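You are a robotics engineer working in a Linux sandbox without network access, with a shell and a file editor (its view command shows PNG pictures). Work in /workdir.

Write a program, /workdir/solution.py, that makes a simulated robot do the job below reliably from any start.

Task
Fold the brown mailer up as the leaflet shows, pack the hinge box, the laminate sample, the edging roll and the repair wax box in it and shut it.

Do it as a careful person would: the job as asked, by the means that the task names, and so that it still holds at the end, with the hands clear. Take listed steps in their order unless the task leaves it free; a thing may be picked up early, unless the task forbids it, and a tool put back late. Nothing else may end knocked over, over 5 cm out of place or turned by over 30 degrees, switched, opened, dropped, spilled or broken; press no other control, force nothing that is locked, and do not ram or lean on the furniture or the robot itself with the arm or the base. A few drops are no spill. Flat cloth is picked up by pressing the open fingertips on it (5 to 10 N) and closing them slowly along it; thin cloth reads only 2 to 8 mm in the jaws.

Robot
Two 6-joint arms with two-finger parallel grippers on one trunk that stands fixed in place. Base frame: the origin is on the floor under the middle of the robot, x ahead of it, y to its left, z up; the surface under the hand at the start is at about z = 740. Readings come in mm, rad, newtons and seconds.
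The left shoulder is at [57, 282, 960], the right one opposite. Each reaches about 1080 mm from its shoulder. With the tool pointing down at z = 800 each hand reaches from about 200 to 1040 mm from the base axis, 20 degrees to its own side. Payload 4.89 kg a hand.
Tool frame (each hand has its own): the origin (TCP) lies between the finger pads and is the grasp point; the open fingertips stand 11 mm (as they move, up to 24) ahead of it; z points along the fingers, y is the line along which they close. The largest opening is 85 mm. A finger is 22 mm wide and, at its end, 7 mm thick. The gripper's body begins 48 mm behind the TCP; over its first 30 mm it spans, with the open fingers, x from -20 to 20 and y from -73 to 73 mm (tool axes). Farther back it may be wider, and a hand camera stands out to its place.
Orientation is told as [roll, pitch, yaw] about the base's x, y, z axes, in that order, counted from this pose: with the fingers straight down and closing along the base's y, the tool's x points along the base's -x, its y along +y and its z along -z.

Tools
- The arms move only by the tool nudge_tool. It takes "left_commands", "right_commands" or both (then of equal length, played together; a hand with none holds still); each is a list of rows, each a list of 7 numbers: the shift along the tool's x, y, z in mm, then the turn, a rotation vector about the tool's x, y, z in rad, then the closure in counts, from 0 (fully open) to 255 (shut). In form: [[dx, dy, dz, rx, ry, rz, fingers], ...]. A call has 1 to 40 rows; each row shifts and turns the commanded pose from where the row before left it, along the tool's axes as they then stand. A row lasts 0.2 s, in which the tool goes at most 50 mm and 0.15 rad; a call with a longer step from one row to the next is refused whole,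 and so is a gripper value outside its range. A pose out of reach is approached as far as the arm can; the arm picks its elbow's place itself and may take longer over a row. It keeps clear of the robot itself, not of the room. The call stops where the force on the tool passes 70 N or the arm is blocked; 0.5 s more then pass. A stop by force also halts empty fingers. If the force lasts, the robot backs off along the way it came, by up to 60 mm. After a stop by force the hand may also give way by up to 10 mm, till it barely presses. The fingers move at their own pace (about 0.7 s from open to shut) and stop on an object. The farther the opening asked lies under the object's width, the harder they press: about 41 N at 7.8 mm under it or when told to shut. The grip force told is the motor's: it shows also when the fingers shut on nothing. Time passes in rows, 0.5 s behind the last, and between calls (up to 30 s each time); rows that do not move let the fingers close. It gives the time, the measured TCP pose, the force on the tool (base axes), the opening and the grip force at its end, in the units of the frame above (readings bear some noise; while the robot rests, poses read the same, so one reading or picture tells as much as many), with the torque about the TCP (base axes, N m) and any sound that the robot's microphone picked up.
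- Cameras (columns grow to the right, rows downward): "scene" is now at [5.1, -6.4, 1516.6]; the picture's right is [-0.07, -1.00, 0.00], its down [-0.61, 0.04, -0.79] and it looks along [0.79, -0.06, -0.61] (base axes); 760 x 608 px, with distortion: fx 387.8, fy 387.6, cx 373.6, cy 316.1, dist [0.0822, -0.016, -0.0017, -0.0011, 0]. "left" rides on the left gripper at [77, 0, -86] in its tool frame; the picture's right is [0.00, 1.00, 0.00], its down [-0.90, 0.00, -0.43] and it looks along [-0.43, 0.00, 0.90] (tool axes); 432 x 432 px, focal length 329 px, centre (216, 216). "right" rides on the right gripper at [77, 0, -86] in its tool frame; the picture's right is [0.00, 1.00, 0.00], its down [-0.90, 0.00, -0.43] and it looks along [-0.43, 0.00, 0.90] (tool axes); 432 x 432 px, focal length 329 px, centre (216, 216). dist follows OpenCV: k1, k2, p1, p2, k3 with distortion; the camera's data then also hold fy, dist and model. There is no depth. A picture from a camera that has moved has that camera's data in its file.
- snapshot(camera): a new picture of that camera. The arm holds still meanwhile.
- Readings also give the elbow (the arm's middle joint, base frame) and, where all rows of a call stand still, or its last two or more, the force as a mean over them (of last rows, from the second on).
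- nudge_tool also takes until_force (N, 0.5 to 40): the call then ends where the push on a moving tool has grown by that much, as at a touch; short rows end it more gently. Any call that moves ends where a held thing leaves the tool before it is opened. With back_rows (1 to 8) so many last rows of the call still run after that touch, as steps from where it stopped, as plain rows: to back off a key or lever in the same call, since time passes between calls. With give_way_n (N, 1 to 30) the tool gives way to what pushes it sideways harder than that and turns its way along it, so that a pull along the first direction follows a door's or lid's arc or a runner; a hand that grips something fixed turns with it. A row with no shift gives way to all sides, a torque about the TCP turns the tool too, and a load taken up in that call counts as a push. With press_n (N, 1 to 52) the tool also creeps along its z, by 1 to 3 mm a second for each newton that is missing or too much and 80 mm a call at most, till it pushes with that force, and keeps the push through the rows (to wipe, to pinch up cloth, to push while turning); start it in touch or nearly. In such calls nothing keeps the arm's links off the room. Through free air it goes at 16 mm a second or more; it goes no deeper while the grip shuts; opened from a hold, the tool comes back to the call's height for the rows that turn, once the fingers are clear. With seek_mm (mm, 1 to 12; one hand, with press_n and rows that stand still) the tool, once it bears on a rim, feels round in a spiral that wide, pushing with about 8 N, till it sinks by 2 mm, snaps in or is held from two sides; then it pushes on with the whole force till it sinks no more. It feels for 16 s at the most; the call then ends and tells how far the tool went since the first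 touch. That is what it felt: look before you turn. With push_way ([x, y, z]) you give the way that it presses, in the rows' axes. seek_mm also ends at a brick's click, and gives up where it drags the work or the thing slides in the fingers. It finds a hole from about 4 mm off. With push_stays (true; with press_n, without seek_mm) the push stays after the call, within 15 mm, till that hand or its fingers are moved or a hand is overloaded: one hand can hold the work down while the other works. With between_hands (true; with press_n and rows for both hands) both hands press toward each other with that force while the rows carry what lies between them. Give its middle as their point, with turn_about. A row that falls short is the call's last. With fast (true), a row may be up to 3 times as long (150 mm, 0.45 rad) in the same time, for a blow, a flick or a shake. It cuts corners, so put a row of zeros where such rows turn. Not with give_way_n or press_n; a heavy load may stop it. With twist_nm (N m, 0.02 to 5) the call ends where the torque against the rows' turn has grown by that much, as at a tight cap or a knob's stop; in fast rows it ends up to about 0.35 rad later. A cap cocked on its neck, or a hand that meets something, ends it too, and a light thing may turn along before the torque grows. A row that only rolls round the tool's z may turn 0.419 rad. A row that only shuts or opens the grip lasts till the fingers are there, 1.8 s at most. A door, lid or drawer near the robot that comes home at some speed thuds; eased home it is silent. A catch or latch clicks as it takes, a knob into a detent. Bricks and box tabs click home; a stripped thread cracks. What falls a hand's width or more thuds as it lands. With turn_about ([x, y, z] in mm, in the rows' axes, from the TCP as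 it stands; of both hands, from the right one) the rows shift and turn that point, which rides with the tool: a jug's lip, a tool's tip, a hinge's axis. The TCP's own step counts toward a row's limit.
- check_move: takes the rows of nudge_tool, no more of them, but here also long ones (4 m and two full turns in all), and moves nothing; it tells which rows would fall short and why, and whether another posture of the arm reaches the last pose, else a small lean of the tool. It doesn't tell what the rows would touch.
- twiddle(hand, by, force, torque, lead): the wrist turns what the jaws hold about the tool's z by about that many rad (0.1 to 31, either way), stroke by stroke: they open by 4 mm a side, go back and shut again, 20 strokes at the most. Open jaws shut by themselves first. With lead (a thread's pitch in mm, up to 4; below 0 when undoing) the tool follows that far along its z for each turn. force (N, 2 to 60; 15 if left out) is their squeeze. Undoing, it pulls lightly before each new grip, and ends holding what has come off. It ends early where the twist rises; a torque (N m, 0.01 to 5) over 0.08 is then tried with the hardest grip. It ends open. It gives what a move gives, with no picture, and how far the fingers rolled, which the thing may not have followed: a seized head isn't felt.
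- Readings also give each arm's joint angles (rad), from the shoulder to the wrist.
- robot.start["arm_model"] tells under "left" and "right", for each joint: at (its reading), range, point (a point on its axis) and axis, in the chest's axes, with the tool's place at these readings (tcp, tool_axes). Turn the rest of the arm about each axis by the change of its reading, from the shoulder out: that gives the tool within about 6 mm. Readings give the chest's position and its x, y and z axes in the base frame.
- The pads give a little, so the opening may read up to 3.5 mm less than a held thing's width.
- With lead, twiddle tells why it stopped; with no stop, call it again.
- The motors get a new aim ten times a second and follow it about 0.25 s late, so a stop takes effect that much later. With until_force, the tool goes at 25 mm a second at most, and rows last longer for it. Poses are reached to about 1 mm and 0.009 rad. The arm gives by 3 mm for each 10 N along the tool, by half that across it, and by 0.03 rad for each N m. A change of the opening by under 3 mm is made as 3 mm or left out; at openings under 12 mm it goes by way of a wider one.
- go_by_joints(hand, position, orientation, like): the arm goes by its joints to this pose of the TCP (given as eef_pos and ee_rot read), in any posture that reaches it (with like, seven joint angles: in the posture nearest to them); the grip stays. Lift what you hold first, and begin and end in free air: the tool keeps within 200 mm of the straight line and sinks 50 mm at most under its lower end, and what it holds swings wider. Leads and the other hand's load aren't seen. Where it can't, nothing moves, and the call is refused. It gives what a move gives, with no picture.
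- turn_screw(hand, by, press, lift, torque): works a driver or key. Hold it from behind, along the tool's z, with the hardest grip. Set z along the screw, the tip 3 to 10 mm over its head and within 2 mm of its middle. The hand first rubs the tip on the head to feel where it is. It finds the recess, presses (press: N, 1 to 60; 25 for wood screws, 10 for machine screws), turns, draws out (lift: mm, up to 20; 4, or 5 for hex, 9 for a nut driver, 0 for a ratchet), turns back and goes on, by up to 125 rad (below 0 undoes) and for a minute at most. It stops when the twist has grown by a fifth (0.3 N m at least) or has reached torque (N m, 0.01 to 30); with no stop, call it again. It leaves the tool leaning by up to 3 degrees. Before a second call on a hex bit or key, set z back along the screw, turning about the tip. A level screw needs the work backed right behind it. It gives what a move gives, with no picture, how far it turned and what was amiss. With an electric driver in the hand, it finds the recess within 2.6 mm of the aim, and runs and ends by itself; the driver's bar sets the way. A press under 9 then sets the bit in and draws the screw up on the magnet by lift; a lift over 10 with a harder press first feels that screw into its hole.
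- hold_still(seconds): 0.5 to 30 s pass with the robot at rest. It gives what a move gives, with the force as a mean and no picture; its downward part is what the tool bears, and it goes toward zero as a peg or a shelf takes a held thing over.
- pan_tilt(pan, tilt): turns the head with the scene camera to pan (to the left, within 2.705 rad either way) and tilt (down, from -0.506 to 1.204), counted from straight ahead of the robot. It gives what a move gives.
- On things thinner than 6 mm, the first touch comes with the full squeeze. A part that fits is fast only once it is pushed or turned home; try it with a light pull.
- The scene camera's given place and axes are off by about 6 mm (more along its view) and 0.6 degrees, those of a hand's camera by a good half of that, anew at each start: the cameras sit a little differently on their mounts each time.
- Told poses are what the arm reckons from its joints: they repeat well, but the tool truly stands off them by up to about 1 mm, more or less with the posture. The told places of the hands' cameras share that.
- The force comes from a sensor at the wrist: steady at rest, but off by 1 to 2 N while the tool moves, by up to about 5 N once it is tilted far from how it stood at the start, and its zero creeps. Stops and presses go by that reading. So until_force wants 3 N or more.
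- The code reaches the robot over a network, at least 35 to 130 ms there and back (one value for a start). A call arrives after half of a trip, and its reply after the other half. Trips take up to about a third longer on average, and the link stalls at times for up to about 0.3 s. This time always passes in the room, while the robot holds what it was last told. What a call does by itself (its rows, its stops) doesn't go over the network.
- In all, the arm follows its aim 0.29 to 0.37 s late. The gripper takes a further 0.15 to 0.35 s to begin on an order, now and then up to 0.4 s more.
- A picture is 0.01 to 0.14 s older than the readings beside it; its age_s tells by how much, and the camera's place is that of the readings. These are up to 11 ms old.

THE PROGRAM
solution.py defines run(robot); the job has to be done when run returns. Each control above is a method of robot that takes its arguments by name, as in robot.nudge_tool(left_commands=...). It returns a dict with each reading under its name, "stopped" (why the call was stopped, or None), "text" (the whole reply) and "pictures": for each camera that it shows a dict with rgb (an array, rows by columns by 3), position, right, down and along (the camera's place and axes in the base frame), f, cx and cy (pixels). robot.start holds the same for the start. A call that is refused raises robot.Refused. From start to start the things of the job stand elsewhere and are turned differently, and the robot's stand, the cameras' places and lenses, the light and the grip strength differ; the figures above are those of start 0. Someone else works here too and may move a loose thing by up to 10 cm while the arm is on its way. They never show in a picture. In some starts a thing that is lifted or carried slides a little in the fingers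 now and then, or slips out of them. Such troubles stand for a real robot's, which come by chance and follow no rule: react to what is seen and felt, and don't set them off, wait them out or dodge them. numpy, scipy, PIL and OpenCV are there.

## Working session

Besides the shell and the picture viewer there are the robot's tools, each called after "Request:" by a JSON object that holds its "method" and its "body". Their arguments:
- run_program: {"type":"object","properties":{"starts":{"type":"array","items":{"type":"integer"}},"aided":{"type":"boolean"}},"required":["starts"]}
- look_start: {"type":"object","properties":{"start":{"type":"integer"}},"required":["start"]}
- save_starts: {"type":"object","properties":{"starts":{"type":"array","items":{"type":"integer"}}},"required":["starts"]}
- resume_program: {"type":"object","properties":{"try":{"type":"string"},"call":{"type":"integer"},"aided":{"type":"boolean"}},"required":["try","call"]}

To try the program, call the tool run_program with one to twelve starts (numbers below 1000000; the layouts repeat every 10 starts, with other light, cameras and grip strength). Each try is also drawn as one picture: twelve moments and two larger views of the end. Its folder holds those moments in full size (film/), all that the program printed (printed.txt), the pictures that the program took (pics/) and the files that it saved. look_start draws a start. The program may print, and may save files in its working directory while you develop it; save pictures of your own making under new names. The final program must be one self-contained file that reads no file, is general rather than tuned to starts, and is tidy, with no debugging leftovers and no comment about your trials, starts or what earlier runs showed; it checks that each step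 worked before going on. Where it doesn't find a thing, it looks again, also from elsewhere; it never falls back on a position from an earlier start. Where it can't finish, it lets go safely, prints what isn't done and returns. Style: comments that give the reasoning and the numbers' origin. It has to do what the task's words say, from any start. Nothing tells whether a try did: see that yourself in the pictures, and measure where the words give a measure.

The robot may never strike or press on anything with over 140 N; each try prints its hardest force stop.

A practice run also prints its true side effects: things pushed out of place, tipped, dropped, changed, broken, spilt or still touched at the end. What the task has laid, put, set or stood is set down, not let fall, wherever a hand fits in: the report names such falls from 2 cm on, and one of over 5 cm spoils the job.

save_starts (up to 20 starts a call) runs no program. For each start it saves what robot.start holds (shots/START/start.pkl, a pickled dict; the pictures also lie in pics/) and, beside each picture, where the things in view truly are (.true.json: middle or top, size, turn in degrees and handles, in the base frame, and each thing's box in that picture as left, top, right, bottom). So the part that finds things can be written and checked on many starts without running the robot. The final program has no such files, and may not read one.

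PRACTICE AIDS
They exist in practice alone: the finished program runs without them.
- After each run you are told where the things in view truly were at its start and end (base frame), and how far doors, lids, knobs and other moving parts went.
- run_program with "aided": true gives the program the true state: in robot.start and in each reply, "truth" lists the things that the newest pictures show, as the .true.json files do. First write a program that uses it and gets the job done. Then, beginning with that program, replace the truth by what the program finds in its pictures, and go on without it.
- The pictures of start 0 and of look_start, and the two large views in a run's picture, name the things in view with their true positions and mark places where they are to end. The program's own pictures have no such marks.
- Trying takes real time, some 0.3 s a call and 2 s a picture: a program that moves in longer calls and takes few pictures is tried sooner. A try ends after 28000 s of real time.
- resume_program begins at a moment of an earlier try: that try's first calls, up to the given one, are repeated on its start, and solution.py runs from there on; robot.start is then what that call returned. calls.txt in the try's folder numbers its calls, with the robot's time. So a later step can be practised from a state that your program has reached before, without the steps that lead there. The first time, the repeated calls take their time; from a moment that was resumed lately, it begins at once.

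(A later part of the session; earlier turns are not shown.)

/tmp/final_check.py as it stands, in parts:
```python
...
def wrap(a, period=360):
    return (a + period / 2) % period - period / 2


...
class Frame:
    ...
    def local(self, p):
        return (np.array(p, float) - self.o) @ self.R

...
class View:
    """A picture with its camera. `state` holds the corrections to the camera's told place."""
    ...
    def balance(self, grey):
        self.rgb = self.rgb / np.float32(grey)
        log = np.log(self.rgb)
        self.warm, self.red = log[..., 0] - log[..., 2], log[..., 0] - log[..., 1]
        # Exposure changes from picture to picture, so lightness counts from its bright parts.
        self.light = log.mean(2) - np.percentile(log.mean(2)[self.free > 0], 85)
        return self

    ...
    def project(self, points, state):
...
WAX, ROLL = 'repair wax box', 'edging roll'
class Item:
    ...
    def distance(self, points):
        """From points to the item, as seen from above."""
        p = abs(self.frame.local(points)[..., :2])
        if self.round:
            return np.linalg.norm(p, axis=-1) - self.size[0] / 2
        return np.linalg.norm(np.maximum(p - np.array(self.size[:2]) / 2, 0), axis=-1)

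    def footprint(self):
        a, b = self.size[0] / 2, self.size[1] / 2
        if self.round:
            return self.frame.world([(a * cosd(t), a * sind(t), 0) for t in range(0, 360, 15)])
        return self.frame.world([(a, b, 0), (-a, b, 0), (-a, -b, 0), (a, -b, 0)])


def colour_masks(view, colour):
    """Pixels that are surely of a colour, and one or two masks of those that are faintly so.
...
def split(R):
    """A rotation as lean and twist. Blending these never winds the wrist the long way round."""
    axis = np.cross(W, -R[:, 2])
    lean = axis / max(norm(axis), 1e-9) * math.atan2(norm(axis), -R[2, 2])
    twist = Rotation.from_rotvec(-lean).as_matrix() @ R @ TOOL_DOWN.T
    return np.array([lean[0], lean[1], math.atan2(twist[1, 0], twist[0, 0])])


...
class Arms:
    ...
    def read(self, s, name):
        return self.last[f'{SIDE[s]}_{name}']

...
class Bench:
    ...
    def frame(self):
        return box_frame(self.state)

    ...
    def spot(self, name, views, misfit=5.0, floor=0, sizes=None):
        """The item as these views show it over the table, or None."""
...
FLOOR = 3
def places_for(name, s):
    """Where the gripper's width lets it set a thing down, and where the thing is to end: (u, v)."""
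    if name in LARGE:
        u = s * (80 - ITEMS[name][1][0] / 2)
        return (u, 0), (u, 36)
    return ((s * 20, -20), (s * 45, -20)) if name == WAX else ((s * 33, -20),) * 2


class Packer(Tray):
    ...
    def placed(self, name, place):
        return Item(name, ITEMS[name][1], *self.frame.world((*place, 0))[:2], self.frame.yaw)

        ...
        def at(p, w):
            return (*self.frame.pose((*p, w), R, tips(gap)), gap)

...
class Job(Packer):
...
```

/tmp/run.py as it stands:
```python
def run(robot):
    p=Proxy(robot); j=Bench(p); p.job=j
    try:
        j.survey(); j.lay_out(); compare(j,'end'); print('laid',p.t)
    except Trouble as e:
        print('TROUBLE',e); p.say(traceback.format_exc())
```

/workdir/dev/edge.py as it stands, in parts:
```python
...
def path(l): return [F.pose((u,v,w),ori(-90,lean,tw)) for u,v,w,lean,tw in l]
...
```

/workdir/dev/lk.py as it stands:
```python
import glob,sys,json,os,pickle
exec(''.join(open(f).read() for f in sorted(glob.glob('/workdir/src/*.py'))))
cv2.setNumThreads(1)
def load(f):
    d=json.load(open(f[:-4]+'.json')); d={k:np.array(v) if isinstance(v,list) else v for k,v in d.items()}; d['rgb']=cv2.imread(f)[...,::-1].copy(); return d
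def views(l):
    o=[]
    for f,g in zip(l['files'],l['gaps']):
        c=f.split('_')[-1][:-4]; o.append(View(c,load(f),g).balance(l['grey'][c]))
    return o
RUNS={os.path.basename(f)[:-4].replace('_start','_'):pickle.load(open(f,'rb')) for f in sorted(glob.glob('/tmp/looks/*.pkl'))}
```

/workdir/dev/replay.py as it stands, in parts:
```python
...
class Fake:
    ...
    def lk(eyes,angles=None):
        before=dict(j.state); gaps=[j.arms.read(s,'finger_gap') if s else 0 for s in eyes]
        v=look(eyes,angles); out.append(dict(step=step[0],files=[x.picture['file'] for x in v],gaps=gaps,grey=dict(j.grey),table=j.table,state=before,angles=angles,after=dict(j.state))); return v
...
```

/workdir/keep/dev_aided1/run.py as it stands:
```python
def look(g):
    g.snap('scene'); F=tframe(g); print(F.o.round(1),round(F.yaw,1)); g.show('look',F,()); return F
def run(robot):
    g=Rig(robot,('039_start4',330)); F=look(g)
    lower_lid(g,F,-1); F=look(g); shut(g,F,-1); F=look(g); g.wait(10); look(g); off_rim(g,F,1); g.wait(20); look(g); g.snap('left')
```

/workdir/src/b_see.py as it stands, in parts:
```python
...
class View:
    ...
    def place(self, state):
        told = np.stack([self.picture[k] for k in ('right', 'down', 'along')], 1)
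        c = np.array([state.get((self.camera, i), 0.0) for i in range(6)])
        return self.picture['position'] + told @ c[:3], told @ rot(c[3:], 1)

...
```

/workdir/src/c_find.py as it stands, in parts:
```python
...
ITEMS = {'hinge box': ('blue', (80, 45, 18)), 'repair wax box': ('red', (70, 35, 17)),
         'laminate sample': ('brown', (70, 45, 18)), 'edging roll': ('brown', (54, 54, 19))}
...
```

View /workdir/runs/068_start75/film.png

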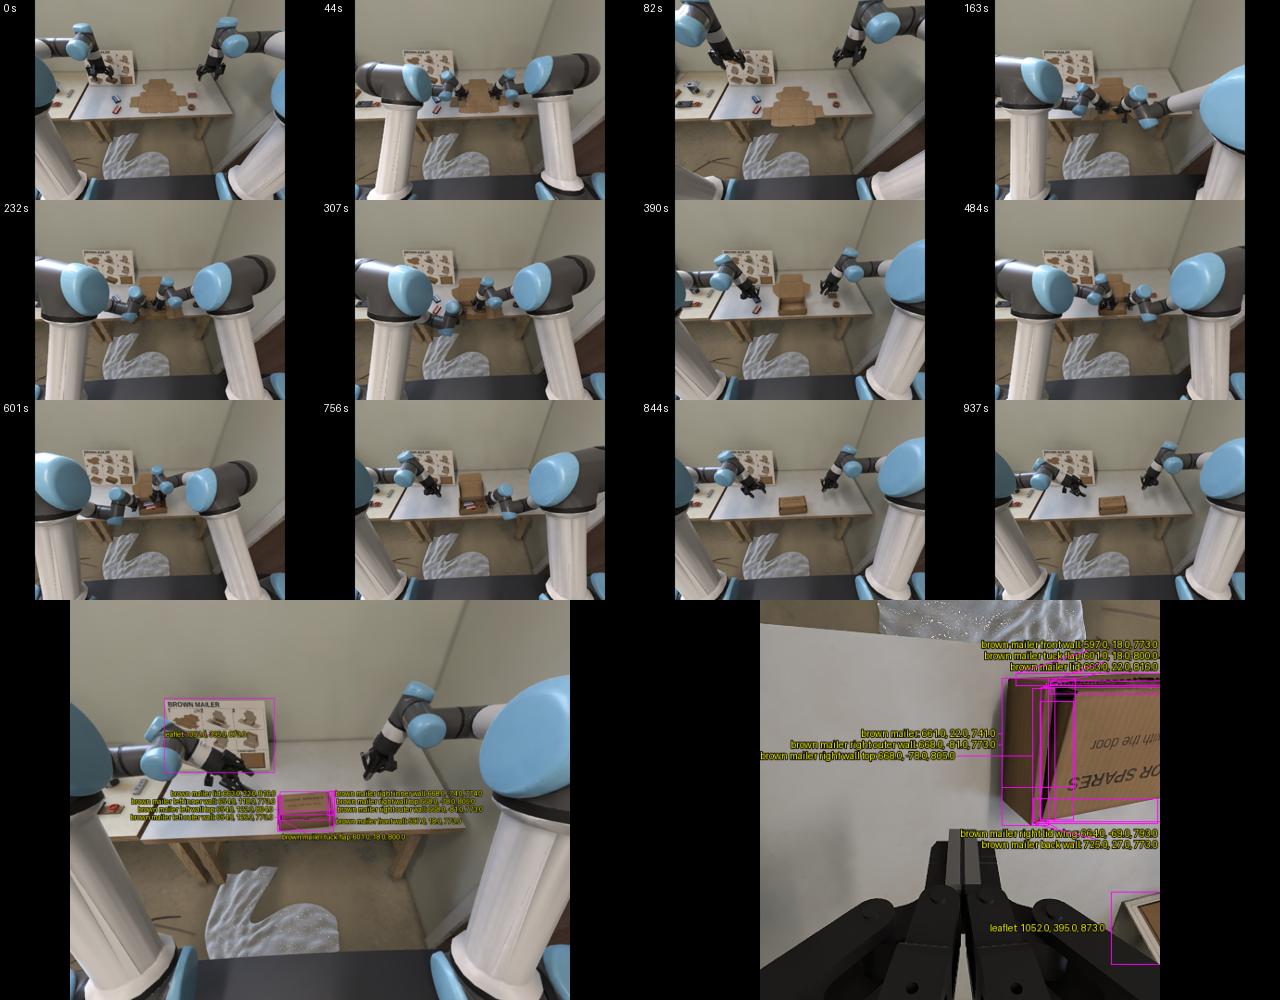

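```bash
cd /workdir/runs/068_start75/pics && python3 - <<'E'
import cv2,numpy as np
fs=['402_right','429_right','439_left','454_left','465_left','476_left','491_left','537_left']
im=[cv2.putText(cv2.imread(f+'.png'),f,(5,20),0,0.6,(0,255,255),2) for f in fs]
cv2.imwrite('/tmp/m.png',np.vstack([np.hstack(im[:4]),np.hstack(im[4:])]))
E
cat /workdir/dev/hooks.py /workdir/dev/run.py /workdir/dev/r57.py
```

```text
# ================= DEV HOOKS
import pickle, sys, traceback, os
PIV={'back wall':(0,64),'front wall':(0,-64),'left outer wall':(-103.4,0),'right outer wall':(103.4,0)}
FLAT={'left back ear':(-100,96.5),'right back ear':(100,96.5),'left front ear':(-100,-96.3),'right front ear':(100,-96.3),'left inner wall':(-173.1,0),'right inner wall':(173.1,0),'left wall top':(-166.3,0),'right wall top':(166.3,0),'lid':(0,127),'tuck flap':(0,251.7),'left lid wing':(-92.2,188),'right lid wing':(92.2,188)}
TN={'back wall':'back','front wall':'front','tuck flap':'flap'}
for _s in ('left','right'): TN.update({_s+' outer wall':_s+' outer',_s+' wall top':_s+' top',_s+' inner wall':_s+' inner',_s+' lid wing':_s+' wing'})
def tframe(T):
    if 'brown mailer' not in T: return None
    m=T['brown mailer']; A=[(0,0)];B=[m['centre'][:2]]
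    for n,t in T.items():
        if n in PIV: A.append(PIV[n]);B.append(t['pivot'][:2])
        elif n in FLAT and t['pivot'][2]<743 and t['centre'][2]<743: A.append(FLAT[n]);B.append(t['pivot'][:2])
    A=np.array(A,float);B=np.array(B,float)
    if len(A)<3: return Frame(m['centre'][0],m['centre'][1],m['yaw'])
    a=A-A.mean(0);b=B-B.mean(0); y=math.degrees(math.atan2((a[:,0]*b[:,1]-a[:,1]*b[:,0]).sum(),(a*b).sum()))
    o=B.mean(0)-rot(W,y)[:2,:2]@A.mean(0)
    return Frame(o[0],o[1],y)
def abbr(n): return ''.join(w[0] for w in n.split())
class Proxy:
    def __init__(s,r): s.r=r; s.start=r.start; s.Refused=r.Refused; s.n=0; s.job=None; s.T={}; s.f=open('log.txt','w'); s.t=0
    def say(s,*a): print(*a,file=s.f,flush=True)
    def __getattr__(s,name):
        def call(**k):
            r=getattr(s.r,name)(**k); s.n+=1
            if r.get('truth'): s.T={t['name'].replace('brown mailer ',''):t for t in r['truth']}
            fr=[f for f in traceback.extract_stack()[:-1] if f.name not in('play','both','move','lift','wait','view','reaches','<listcomp>','<lambda>','<dictcomp>','<genexpr>')][-1]
            o=f'{s.n} {fr.name}:{fr.lineno}'
            if name in('nudge_tool','hold_still'):
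                s.t=r['t']; F=s.job.frame if 'x' in s.job.state else ROOM
                for h in ('left','right'):
                    R=Rotation.from_euler('xyz',r[h+'_ee_rot']).as_matrix()@TOOL_DOWN; g=r[h+'_finger_gap']
                    if h+'_commands' in k or np.linalg.norm(r[h+'_wrist_force'])>4: o+=f" {h[0].upper()}{np.round(F.local(r[h+'_eef_pos']+R@tips(g))).astype(int).tolist()}F{np.round(F.R.T@r[h+'_wrist_force']).astype(int).tolist()}"+(f"g{g:.0f}/{r[h+'_grip_force']:.0f}" if 1<g<84 else '')
                m=s.T.get('brown mailer')
                if m: o+=f" | {np.round(F.local(m['centre'])).astype(int).tolist()}y{wrap(m['yaw']-F.yaw):.0f}"+(f"t{m['tilt']}" if m['tilt'] else '')
                o+=' '+' '.join(f"{abbr(n)}={t['now']:.0f}" for n,t in sorted(s.T.items()) if 'now' in t and abs(t['now'])>1.6)
                ex=[l[:110] for l in r['text'].split('\n') if not l.startswith(('t:','left_','right_','chest','head','left joints allow','right joints allow','stops so far'))]
                if ex: o+=' TEXT '+str(ex)
                s.say(o.replace(', ',','))
            elif name=='check_move': s.say(o,'check',r['text'][:100])
            return r
        return call
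def compare(job,tag):
    p=job.robot; F=tframe(p.T); o=f'{p.n} t={p.t:.0f} ## {tag}'
    if F and 'x' in job.state: o+=f" frame err {np.round(F.local(job.frame.o)[:2],1).tolist()} {wrap(job.frame.yaw-F.yaw):.1f} at {np.round(job.workplace.local(F.o)[:2],1).tolist()} {wrap(F.yaw+90):.1f}"
    for n,t in sorted(p.T.items()):
        if 'now' in t and (abs(t['now'])>2 or abs(job.state.get(TN.get(n,n),0))>2): o+=f" {abbr(n)}={job.state.get(TN.get(n,n),0):.0f}/{t['now']:.0f}"
    p.say(o)
def item_say(job,it,tag):
    p=job.robot; t=p.T.get(it.name) if it else None
    if it is None: p.say(p.n,'##',tag,'None')
    elif t: p.say(p.n,'##',tag,it.name[:5],np.round(job.frame.local(t['centre'])).astype(int).tolist(),'err',np.round(it.xy-t['centre'][:2],1).tolist(),0 if it.round else round(wrap(it.frame.yaw-t['yaw'],180),1),'tilt',t['tilt'],'misfit',round(it.misfit,1),it.size if it.size!=ITEMS[it.name][1] else '')
    else: p.say(p.n,'##',tag,it.name[:5],np.round(job.frame.local(it.frame.o)).astype(int).tolist(),round(wrap(it.frame.yaw+90,180)),'misfit',round(it.misfit,1))
def wrapm(cls,name,after):
    if not hasattr(cls,name): return
    f=getattr(cls,name)
    def g(self,*a,**k):
        r=f(self,*a,**k); after(self,r,a); return r
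    setattr(cls,name,g)
for _n in ('locate_blank','calibrate'): wrapm(Bench,_n,lambda j,r,a,_n=_n:compare(j,_n+f' table {np.round(j.table,1).tolist()}'))
wrapm(Bench,'spot',lambda j,r,a:len(a)>2 and item_say(j,r,'spot '+a[0][:5]))
wrapm(Bench,'survey',lambda j,r,a:[item_say(j,i,'survey') for i in j.items.values()])
wrapm(Bench,'plan_way',lambda j,r,a:j.robot.say('## way',[np.round(w).tolist() for w in r]))
def _saveview(j,v,a):
    p=j.robot; pickle.dump((v.camera,v.picture,j.arms.last and {k:x for k,x in j.arms.last.items() if k not in('pictures','truth')},dict(j.state),j.grey,j.table,p.T),open(f'v{p.n:03d}.pkl','wb'))
wrapm(Bench,'view',_saveview)
_track=track
def track(views,state,angles,slack):
    r=_track(views,state,angles,slack); AG.append(r[1]); return r
AG=[]
def _look(j,r,a): compare(j,f'look {AG}'); AG.clear()
wrapm(Tray,'look',_look)
RESUME=[]
NAMES='survey lay back hold front rbe rfe swap lbe lfe square lroll swap2 wingb rroll p1 p2 p3 p4 rwing lwing flap lower shut'.split()
PATCH={}
exec(open('/workdir/dev/resume.py').read())
def pick(p):
    def t_of(r,n):
        for l in open(f'/workdir/runs/{r}/calls.txt'):
            if l.split()[0]==str(n): return float(l.split()[1])
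        return 1e9
    c=[(pickle.load(open(f'/workdir/runs/{r}/s_{s}.pkl','rb')),r,s) for r,s in RESUME]
    return min(c,key=lambda d:abs(t_of(d[1],d[0].get('call',d[0]['n']))-p.start['t']))
def run(robot):
    p=Proxy(robot); first=0; d=None
    if RESUME and p.start.get('t',9)>1:
        extra='left_eef_pos' not in p.start
        if extra: p.start=robot.hold_still(seconds=0.5)
        d,r,s=pick(p); d['n']+=extra; print('resumed',r,s)
    j=Job(p); p.job=j
    if d:
        j.__dict__.update(d['job']); j.arms.aim=d['aim']; p.n=d['n']; first=NAMES.index(s); j.items={k:Item(k,*v) for k,v in d['items'].items()}
    stop=PATCH.get((r,s),lambda j:None)(j) if d else None
    try:
        for i,(name,(_,f)) in list(enumerate(zip(NAMES,j.steps())))[first:]:
            pickle.dump({'job':{k:v for k,v in j.__dict__.items() if k not in('robot','arms','items') and not callable(v)},'items':{k:(v.size,*v.xy,v.frame.yaw) for k,v in j.items.items()},'aim':j.arms.aim,'n':p.n,'i':i},open(f's_{name}.pkl','wb'))
            p.say('#### step',name,'after call',p.n)
            if name==stop: break
            f()
        print('done',p.t)
    except Trouble as e:
        print('TROUBLE',name,e); p.say(traceback.format_exc()); j.let_go()

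def run(robot):
    p=Proxy(robot); j=Job(p); p.job=j; s=-1; a=j.arms
    q,R=a.pose(s); F0=Frame(0,0,0); q0,R0=inner_wall_way(F0,s,90,55)
    Y=R@R0.T; yaw=math.degrees(math.atan2(Y[1,0],Y[0,0])); o=q-rot(W,yaw)@(q0-F0.o)
    j.state.update(dict.fromkeys(PANELS,0),x=o[0],y=o[1],yaw=yaw); F=j.frame; j.table=(o[0]-35,o[1])
    a.aim[s]=(*inner_wall_way(F,s,90,55),55)
    Q=ori(az(s,-60),15,az(s,185)); low=3+11*abs(Q[2,0])+7*abs(Q[2,1])
    a.aim[-s]=(*F.pose((-s*20,12-3.6,low-18),Q,tips(0)),0)
    print(o,yaw,robot.start['text'][:1500])
    a.clicks=0
    a.move(s, *[astride(F, s, *k) for k in ((55, 56, 111, -22), (55, 42, 108, -22), (45, 32, 106, -18), (36, 22, 106, -12),(28, 17, 106, -8), (20, 17, 105.5, -8), (14, 17, 105.5, -8))], step=5, rest=1)
    try: j.press_tabs(s)
    except Trouble as e: print(e)
    p.f.close(); print(open('log.txt').read())
```

View /tmp/m.png

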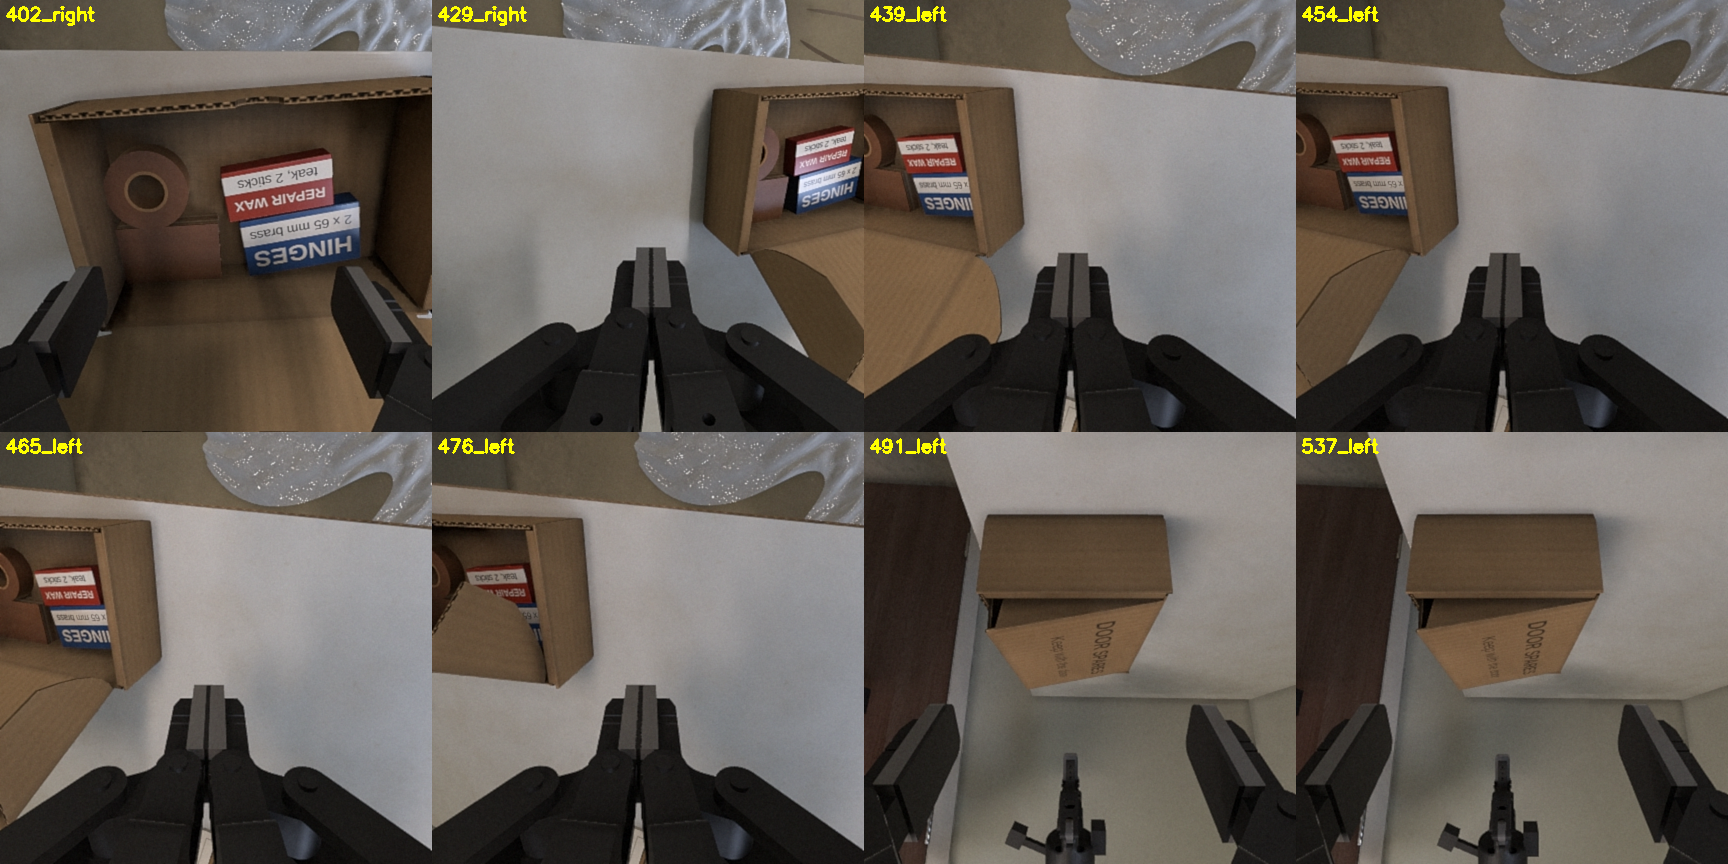

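```bash
cd /workdir/runs/068_start75/pics && ls *.png | awk -F_ '$1>225 && $1<420' | tr '\n' ' '; python3 - <<'E'
import cv2,numpy as np,glob
fs=[f[:-4] for f in sorted(glob.glob('*.png')) if 'scene' not in f and 235<int(f[:3])<415]
print(len(fs))
fs=fs[-20:]
im=[cv2.putText(cv2.resize(cv2.imread(f+'.png'),(360,360),interpolation=cv2.INTER_AREA),f,(5,20),0,0.6,(0,255,255),2) for f in fs]
im+=[im[0]*0]*(-len(im)%5)
cv2.imwrite('/tmp/m.png',np.vstack([np.hstack(im[i:i+5]) for i in range(0,len(im),5)]))
E
```

```text
233_right.png 234_scene.png 241_left.png 244_left.png 246_left.png 249_left.png 252_left.png 272_left.png 277_left.png 280_left.png 282_left.png 285_left.png 289_left.png 308_left.png 321_right.png 324_right.png 343_right.png 348_right.png 351_right.png 364_right.png 373_right.png 383_right.png 392_right.png 402_right.png 413_right.png 414_scene.png 23
```

View /tmp/m.png

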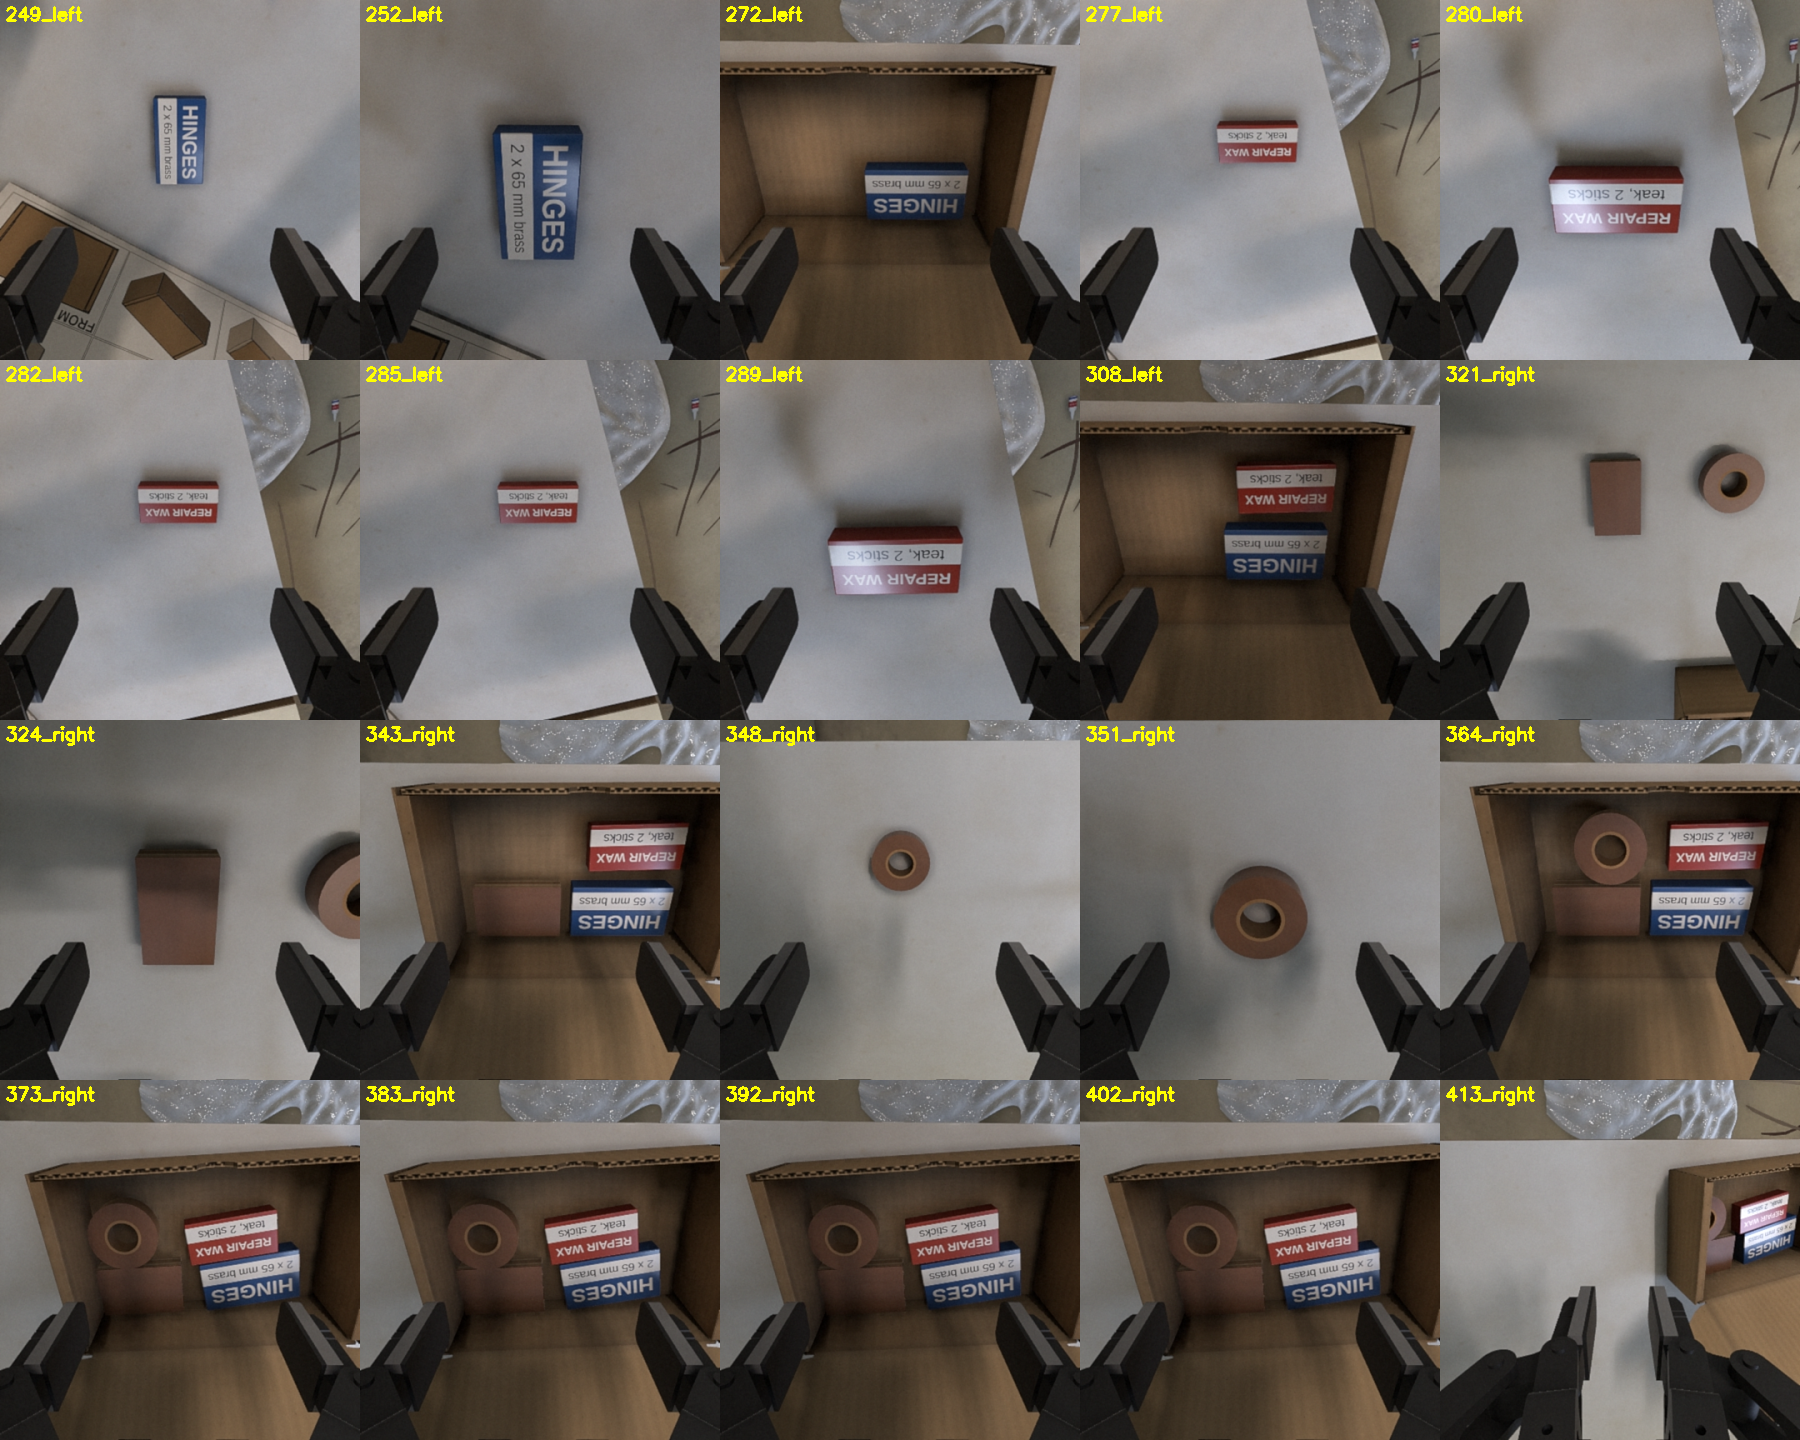

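```bash
cd /workdir && python3 dev/replay.py '068_start*'; cat > /tmp/d.py <<'E'
exec(open('/workdir/dev/lk.py').read())
L=RUNS['068_75']
l=[l for l in L if l['step']=='lock the right side wall'][-1]
class R0: 
    start={h+k:v for h in('left','right') for k,v in(('_eef_pos',[0,0,0]),('_ee_rot',[0,0,0]),('_finger_gap',85))}
j=Job(R0); j.state=l['after']; j.grey=l['grey']; j.table=l['table']; F=j.frame
print(F.x,F.y,F.yaw)
j.sides={'hinge box':-1,WAX:-1,'laminate sample':1,ROLL:1}
ims=[]
for n in (343,364,373,383):
    j.items={k:j.placed(k,places_for(k,s)[1]) for k,s in j.sides.items()}
    v=View('right',load(f'/workdir/runs/068_start75/pics/{n}_right.png'),85).balance(j.grey['right'])
    im=v.picture['rgb'][...,::-1].copy(); sure,ms=colour_masks(v,'brown')
    for k in ('laminate sample',ROLL):
        it=j.spot(k,[v],8,FLOOR); g=j.items[k]
        print(n,k,it and (F.local(it.frame.o).round(1),round(wrap(it.frame.yaw-F.yaw,180)),round(it.misfit,1),g.distance(it.footprint()).max().round(1)))
        if it: cv2.polylines(im,[v.project(it.footprint()+21*W,j.state).astype(np.int32)],True,(0,255,0))
    ims.append(np.vstack([im,np.dstack([sure,ms[0],ms[1]])*255]))
cv2.imwrite('/tmp/m.png',np.hstack(ims))
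E
python3 /tmp/d.py
```

```text
('068_start75', 15, [])
650.8247344355615 22.63185415585296 -89.40965724071063
343 laminate sample (array([44., 32.,  0.]), -1, 0.5, np.float64(4.6))
343 edging roll (array([-43. , -16.9,   0. ]), 67, 6.7, np.float64(75.9))
364 laminate sample (array([-42.6, -19.9,   0. ]), -5, 4.5, np.float64(103.8))
364 edging roll (array([-42.8, -17.1,   0. ]), 37, 7.1, np.float64(75.7))
373 laminate sample (array([61. , 28.2,  0. ]), -82, 7.6, np.float64(23.0))
373 edging roll None
383 laminate sample (array([60.1, 28. ,  0. ]), -82, 7.5, np.float64(23.4))
383 edging roll None
```

View /tmp/m.png

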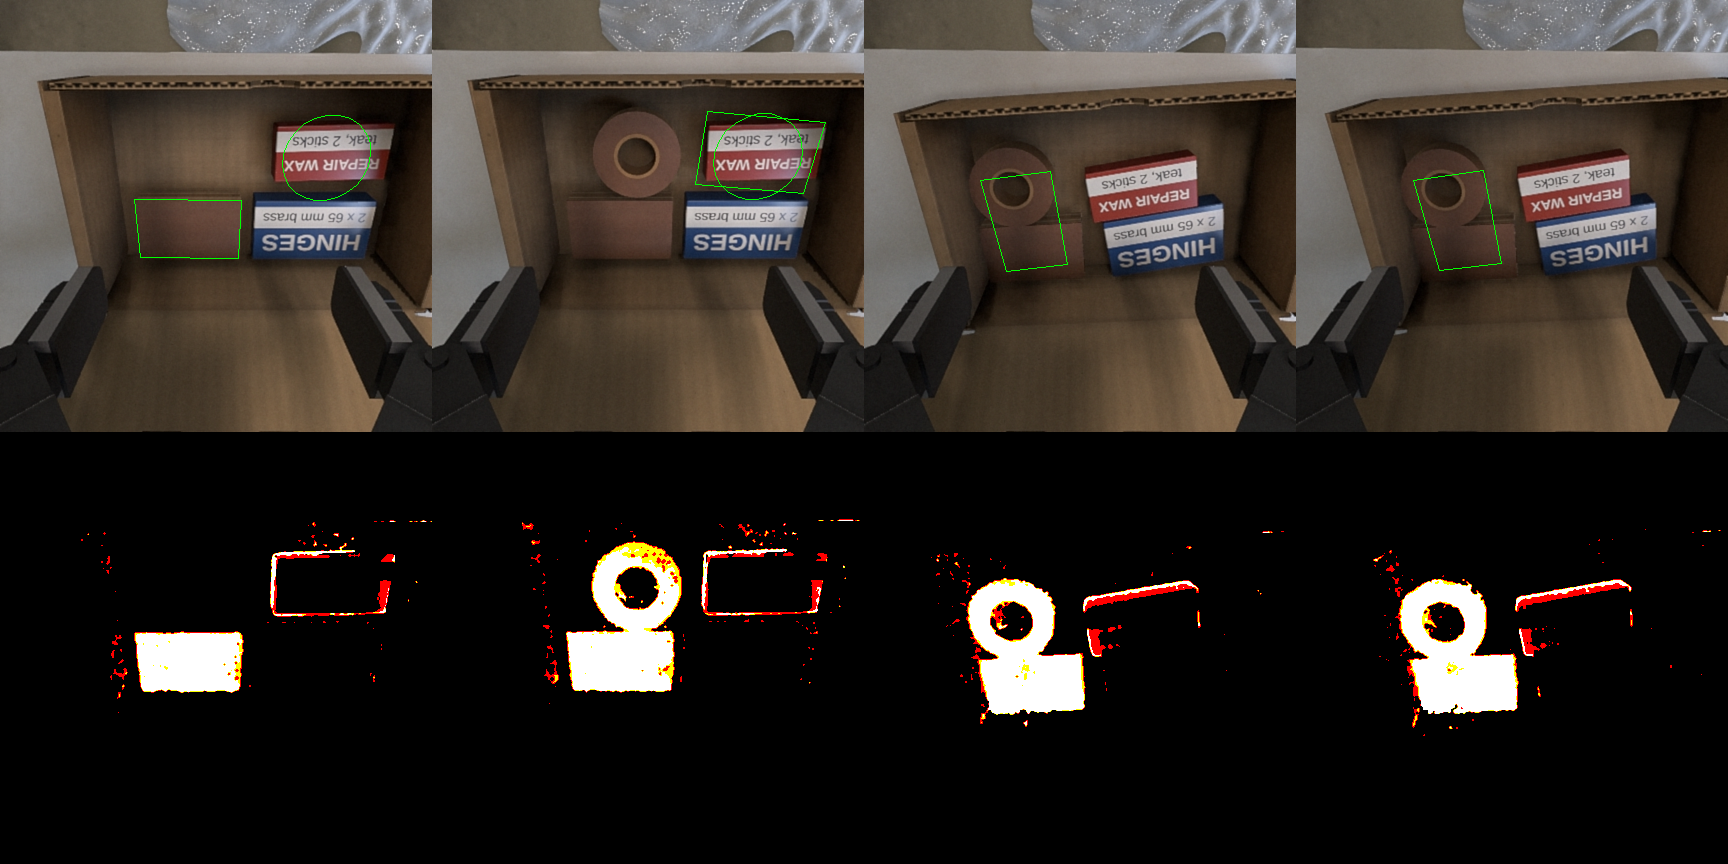

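```bash
cd /workdir && cat > /tmp/e.py <<'E'
import glob,os,re,pickle,sys
def segs(run):
    C=[l.split() for l in open(f'/workdir/runs/{run}/calls.txt')]
    pics=[os.path.basename(f) for f in sorted(glob.glob(f'/workdir/runs/{run}/pics/*.png')) if not os.path.basename(f).startswith('000')]
    snaps=[int(c[0]) for c in C if c[3]=='snapshot']; at=dict(zip(pics,snaps))
    L=pickle.load(open(f'/tmp/looks/{run}.pkl','rb')); out=[]
    for a,b in zip(L,L[1:]):
        i,j=at[os.path.basename(a['files'][-1])],at[os.path.basename(b['files'][0])]
        out.append((b['step'],i,j,[round(float(C[k][1])-float(C[k-1][1]),1) for k in range(i,j-1)]))
    return out
if __name__=='__main__':
    S={r:segs('068_start%d'%r) for r in (70,71,72,77,78,79,83,75,60,74,76)}
    for k in range(len(S[70])):
        print(S[70][k][0][:28].ljust(28),[len(s[k][3]) if k<len(s) else None for s in S.values()])
    for r in (70,60,74,76):
        for s in S[r]:
            if 'lock' in s[0] and s[3] and len(s[3])>9: print(r,s)
E
python3 /tmp/e.py
```

```text
raise the back wall          [10, 9, 9, 10, 9, 9, 9, 9, 10, 10, 10]
hold the base with the left  [3, 3, 3, 3, 3, 3, 3, 3, 3, 3, 3]
raise the front wall         [6, 6, 6, 6, 6, 6, 6, 6, 6, 6, 6]
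fold the right back ear      [6, 6, 6, 6, 6, 6, 6, 6, 6, 6, 6]
fold the right front ear     [6, 6, 6, 6, 6, 6, 6, 6, 6, 6, 6]
hold the base with the right [6, 6, 6, 6, 6, 6, 6, 6, 6, 6, 6]
fold the left back ear       [6, 6, 6, 6, 6, 6, 6, 6, 6, 6, 6]
fold the left front ear      [6, 6, 6, 6, 6, 6, 6, 6, 6, 6, 6]
set the long walls upright   [7, 7, 7, 7, 7, 7, 7, 7, 7, 7, 7]
lock the left side wall      [5, 5, 5, 5, 5, 5, 5, 5, 5, 5, 5]
lock the left side wall      [13, 12, 14, 16, 15, 16, 14, 12, 26, 24, 26]
hold the tray with the left  [6, 6, 6, 6, 6, 6, 6, 6, 6, 6, 6]
lock the right side wall     [8, 8, 8, 8, 8, 8, 8, 8, 26, 8, 8]
lock the right side wall     [20, 18, 16, 21, 16, 16, 16, 18, 110, 16, 18]
fold the right wing          [110, 136, 110, 118, 143, 110, 136, None, 13, 110, 119]
fold the right wing          [13, 13, 13, 13, 13, 13, 13, None, 8, 13, 13]
fold the left wing           [8, 8, 8, 8, 8, 8, 8, None, 13, 8, 8]
fold the left wing           [13, 13, 13, 13, 13, 13, 13, None, 7, 13, 13]
fold the tuck flap           [7, 7, 7, 9, 7, 7, 7, None, 9, 9, 9]
fold the tuck flap           [9, 9, 9, 9, 9, 9, 9, None, 9, 9, 9]
lower the lid                [9, 9, 9, 13, 9, 9, 9, None, 13, 13, 13]
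tuck the flap in and shut th [13, 13, 13, None, 13, 13, 13, None, None, None, None]
70 ('lock the left side wall', 161, 175, [3.9, 3.9, 1.9, 1.3, 2.1, 1.1, 1.3, 1.5, 2.5, 1.4, 0.8, 1.3, 2.1])
70 ('lock the right side wall', 194, 215, [3.9, 4.0, 1.3, 1.7, 2.5, 2.1, 1.2, 1.5, 2.1, 1.3, 1.5, 2.6, 1.3, 1.3, 1.9, 2.6, 1.3, 0.9, 1.3, 2.1])
60 ('lock the left side wall', 153, 180, [3.9, 3.9, 1.7, 1.4, 1.5, 1.3, 2.2, 1.1, 1.4, 1.9, 1.3, 2.2, 1.3, 1.4, 2.3, 1.3, 2.8, 1.6, 1.1, 1.3, 2.3, 2.9, 1.4, 0.9, 1.3, 2.2])
60 ('lock the right side wall', 189, 216, [2.0, 4.0, 1.5, 2.3, 1.6, 4.1, 5.1, 2.0, 0.0, 0.1, 4.8, 4.6, 2.0, 2.1, 2.2, 2.0, 1.6, 2.5, 1.4, 2.2, 1.9, 3.0, 1.3, 1.0, 1.3, 2.1])
74 ('lock the left side wall', 153, 178, [3.9, 3.9, 2.0, 1.9, 2.1, 1.2, 1.3, 1.9, 1.4, 2.7, 1.5, 1.4, 2.5, 1.3, 2.7, 1.6, 1.1, 1.3, 2.4, 1.9, 2.1, 1.0, 1.3, 2.1])
74 ('lock the right side wall', 197, 214, [4.0, 4.8, 2.0, 1.3, 2.2, 1.9, 1.5, 2.5, 2.2, 1.3, 2.0, 1.7, 1.3, 1.8, 1.3, 2.1])
76 ('lock the left side wall', 173, 200, [4.2, 4.8, 1.5, 1.0, 2.0, 2.4, 2.2, 1.3, 1.4, 2.2, 1.5, 2.2, 1.6, 1.5, 2.6, 1.4, 2.9, 2.2, 1.1, 1.4, 2.4, 2.1, 2.2, 1.1, 2.3, 2.3])
76 ('lock the right side wall', 219, 238, [4.0, 4.3, 2.5, 1.5, 1.0, 2.1, 2.3, 1.4, 1.6, 2.8, 1.4, 1.4, 2.1, 2.7, 1.5, 1.0, 1.4, 2.3])
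```

```bash
cd /workdir && cp src/c_find.py /tmp/c_find_old.py && cat > dev/peers.py <<'E'
"""all pictures taken from over the tray while packing, with the state then"""
exec(open('/workdir/dev/lk.py').read())
from multiprocessing import Pool
class R0:
    start={h+k:v for h in('left','right') for k,v in(('_eef_pos',[0,0,0]),('_ee_rot',[0,0,0]),('_finger_gap',85))}
def peers(r):
    L=[l for l in RUNS[r] if l['step']=='lock the right side wall']
    if len(L)<2: return
    l=L[-1]; j=Job(R0); j.state=l['after']; j.grey=l['grey']; j.table=l['table']; F=j.frame
    j.sides={'hinge box':-1,WAX:-1,'laminate sample':1,ROLL:1}; n0=int(os.path.basename(l['files'][-1])[:3])
    for f in sorted(glob.glob(f"/workdir/runs/{r.replace('_','_start')}/pics/*.json")):
        b=os.path.basename(f)
        if 'scene' in b or 'true' in b or int(b[:3])<=n0: continue
        d=json.load(open(f)); c=b[4:-5]; s=1 if c=='right' else -1
        u,v,w=F.local(d['position'])
        if abs(u-s*25)<8 and abs(v+72)<8 and abs(w-217)<8:
            j.items={k:j.placed(k,places_for(k,x)[1]) for k,x in j.sides.items()}
            yield j,s,b[:-5],View(c,load(f[:-5]+'.png'),85).balance(j.grey[c])
def one(r):
    out=[]; P=[]
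    for j,s,b,v in peers(r):
        for k in j.sides:
            if j.sides[k]!=s: continue
            it=j.spot(k,[v],8,FLOOR); g=j.items[k]
            out.append((r,b,k,None if it is None else (*j.frame.local(it.frame.o)[:2].round(1).tolist(),round(it.misfit,1),round(float(g.distance(it.footprint()).max()),1))))
    return out
if __name__=='__main__':
    O=sum(Pool().map(one,RUNS),[]); pickle.dump(O,open(sys.argv[1],'wb'))
    for k in ITEMS:
        A=np.array([o[3] for o in O if o[2]==k and o[3] and o[3][3]<=5])
        print(k,len(A),'none',sum(o[2]==k and not o[3] for o in O),'mean',A.mean(0).round(1),'sd',A.std(0).round(1),'max',A.max(0))
    for o in O:
        if o[3] and (o[3][3]>4.5 or o[3][2]>2.5): print(*o)
E
python3 dev/peers.py /tmp/old.pkl | cut -c1-110 | awk 'NR<=4 || /laminate|hinge/ || NR%4==0' | head -50
```

```text
hinge box 81 none 0 mean [-39.2  35.2   0.9   1.8] sd [1.2 1.1 0.1 1. ] max [-35.3  36.9   1.1   5. ]
repair wax box 40 none 40 mean [-44.6 -19.9   0.6   2.2] sd [0.9 1.3 0.1 0.9] max [-42.7 -17.2   0.8   4.6]
laminate sample 74 none 0 mean [43.6 35.3  0.5  2.5] sd [1.5 1.5 0.2 1.3] max [46.3 38.1  2.2  4.9]
edging roll 36 none 36 mean [ 32.7 -18.9   0.6   1.7] sd [1.3 0.7 0.1 0.7] max [ 36.5 -16.7   0.8   3.7]
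062_42 335_right laminate sample (40.5, 34.6, 0.7, 4.8)
062_43 371_right laminate sample (40.9, 34.6, 0.8, 4.6)
062_46 378_right laminate sample (42.5, 31.9, 0.6, 4.6)
064_50 347_right laminate sample (39.3, 32.2, 0.5, 6.9)
064_53 346_right laminate sample (40.3, 32.8, 0.4, 5.7)
064_54 326_right edging roll (-42.4, -16.0, 6.3, 75.5)
064_54 347_right laminate sample (-45.4, -19.0, 2.2, 105.8)
064_54 357_right laminate sample (-45.0, -19.7, 2.2, 105.9)
064_54 366_right laminate sample (-45.2, -19.4, 2.1, 105.8)
064_54 376_right laminate sample (-42.1, -18.3, 5.1, 102.6)
064_54 385_right laminate sample (57.0, 50.3, 1.6, 20.7)
064_55 309_left repair wax box (-42.6, -14.2, 0.6, 6.8)
064_55 375_right laminate sample (98.8, 26.4, 7.0, 45.6)
064_56 356_right edging roll (-40.5, -18.1, 6.2, 73.4)
067_61 366_right laminate sample (45.2, 31.4, 0.5, 4.7)
067_61 416_right laminate sample (-44.3, -22.7, 2.7, 106.8)
067_61 425_right laminate sample (-44.3, -23.0, 2.4, 106.9)
067_61 435_right laminate sample (-44.1, -23.3, 2.3, 106.9)
067_61 444_right laminate sample (-44.5, -22.9, 2.6, 107.1)
067_61 454_right laminate sample (-44.4, -22.9, 2.5, 107.0)
067_62 340_right edging roll (-38.9, -20.2, 5.1, 71.7)
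067_68 362_left hinge box (-35.6, 34.7, 0.9, 4.7)
067_68 389_left hinge box (-35.3, 34.9, 0.9, 5.0)
067_68 389_left repair wax box (-43.7, -23.0, 0.6, 4.6)
068_75 343_right laminate sample (44.0, 32.0, 0.5, 4.6)
068_75 364_right laminate sample (-42.6, -19.9, 4.5, 103.8)
068_75 373_right laminate sample (61.0, 28.2, 7.6, 23.0)
068_75 383_right laminate sample (60.1, 28.0, 7.5, 23.4)
068_75 392_right laminate sample (60.7, 28.0, 7.7, 23.6)
068_75 402_right laminate sample (60.1, 29.1, 7.7, 22.2)
068_76 363_right laminate sample (41.5, 32.5, 0.4, 4.9)
068_76 384_right laminate sample (41.6, 32.1, 0.7, 5.1)
```

```bash
cd /workdir && cat > /tmp/f.py <<'E'
exec(open('/workdir/dev/peers.py').read().split('def one')[0])
want=[('064_54','347_right'),('064_54','385_right'),('064_55','375_right'),('067_61','416_right'),('067_61','454_right')]
ims=[]
for r,n in want:
    for j,s,b,v in peers(r):
        if b==n:
            sure,ms=colour_masks(v,'brown'); rs,_=colour_masks(v,'red')
            m=np.dstack([sure,ms[0],ms[1]])*255; m[rs>0]=(255,0,0)
            ims.append(np.vstack([v.picture['rgb'][60:320,60:400,::-1],m[60:320,60:400]]))
cv2.imwrite('/tmp/m.png',np.hstack(ims))
E
python3 /tmp/f.py; ls dev; cat dev/off.py | head -40
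```

```text
col.py
col2.py
crop.py
edge.py
farmc.py
geo.py
hooks.py
itemreg.py
kin.py
lib0.py
lib1.py
lint.py
lk.py
midlook.py
off.py
ortho.py
p
peers.py
planmc.py
planview.py
r57.py
reach.py
replay.py
resume.py
run.py
st1.py
st2.py
st3.py
st4.py
tabx.py
import glob,pickle,os
exec(''.join(open(f).read() for f in sorted(glob.glob('/workdir/src/*.py'))))
_h=open('/workdir/dev/hooks.py').read(); exec(_h[:_h.index('class Proxy')])
def lv(f):
    cam,pic,last,state,grey,table,T=pickle.load(open(f,'rb'))
    v=View(cam,pic,last[cam+'_finger_gap'] if cam!='scene' else 0).balance(grey[cam]); v.last=last
    return v,state,table,T
def tstate(state,T):
    F=tframe(T); s=dict(state)
    if F: s.update(x=F.x,y=F.y,yaw=F.yaw)
    s.update({TN.get(n,n):t['now'] for n,t in T.items() if 'now' in t}); return s
def overlay(v,state,k=1):
    im=cv2.resize(v.picture['rgb'][...,::-1],None,fx=k,fy=k,interpolation=cv2.INTER_CUBIC); fr=cv2.resize(v.free,None,fx=k,fy=k)
    im[fr<.5]=(im[fr<.5]*0.6+(0,0,70)).astype(np.uint8)
    nm,pt,o=MAILER.silhouette(v,state)
    if len(nm):
        px=MAILER.pixels(v,state,nm,pt,o); off,g=find_edges(v,card_colour(v),px,o,3)
        for p,a in zip(px,g): cv2.circle(im,tuple(np.round((p+.5)*k-.5).astype(int)),1,(0,255,0) if a else (255,0,255),-1)
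    return im
def tile(ims,n):
    h=max(i.shape[0] for i in ims); w=max(i.shape[1] for i in ims); ims=[np.pad(i,((0,h-i.shape[0]),(0,w-i.shape[1]),(0,0))) for i in ims]
    while len(ims)%n: ims.append(0*ims[0])
    cv2.imwrite('/tmp/s.png',np.vstack([np.hstack(ims[k:k+n]) for k in range(0,len(ims),n)]))
```

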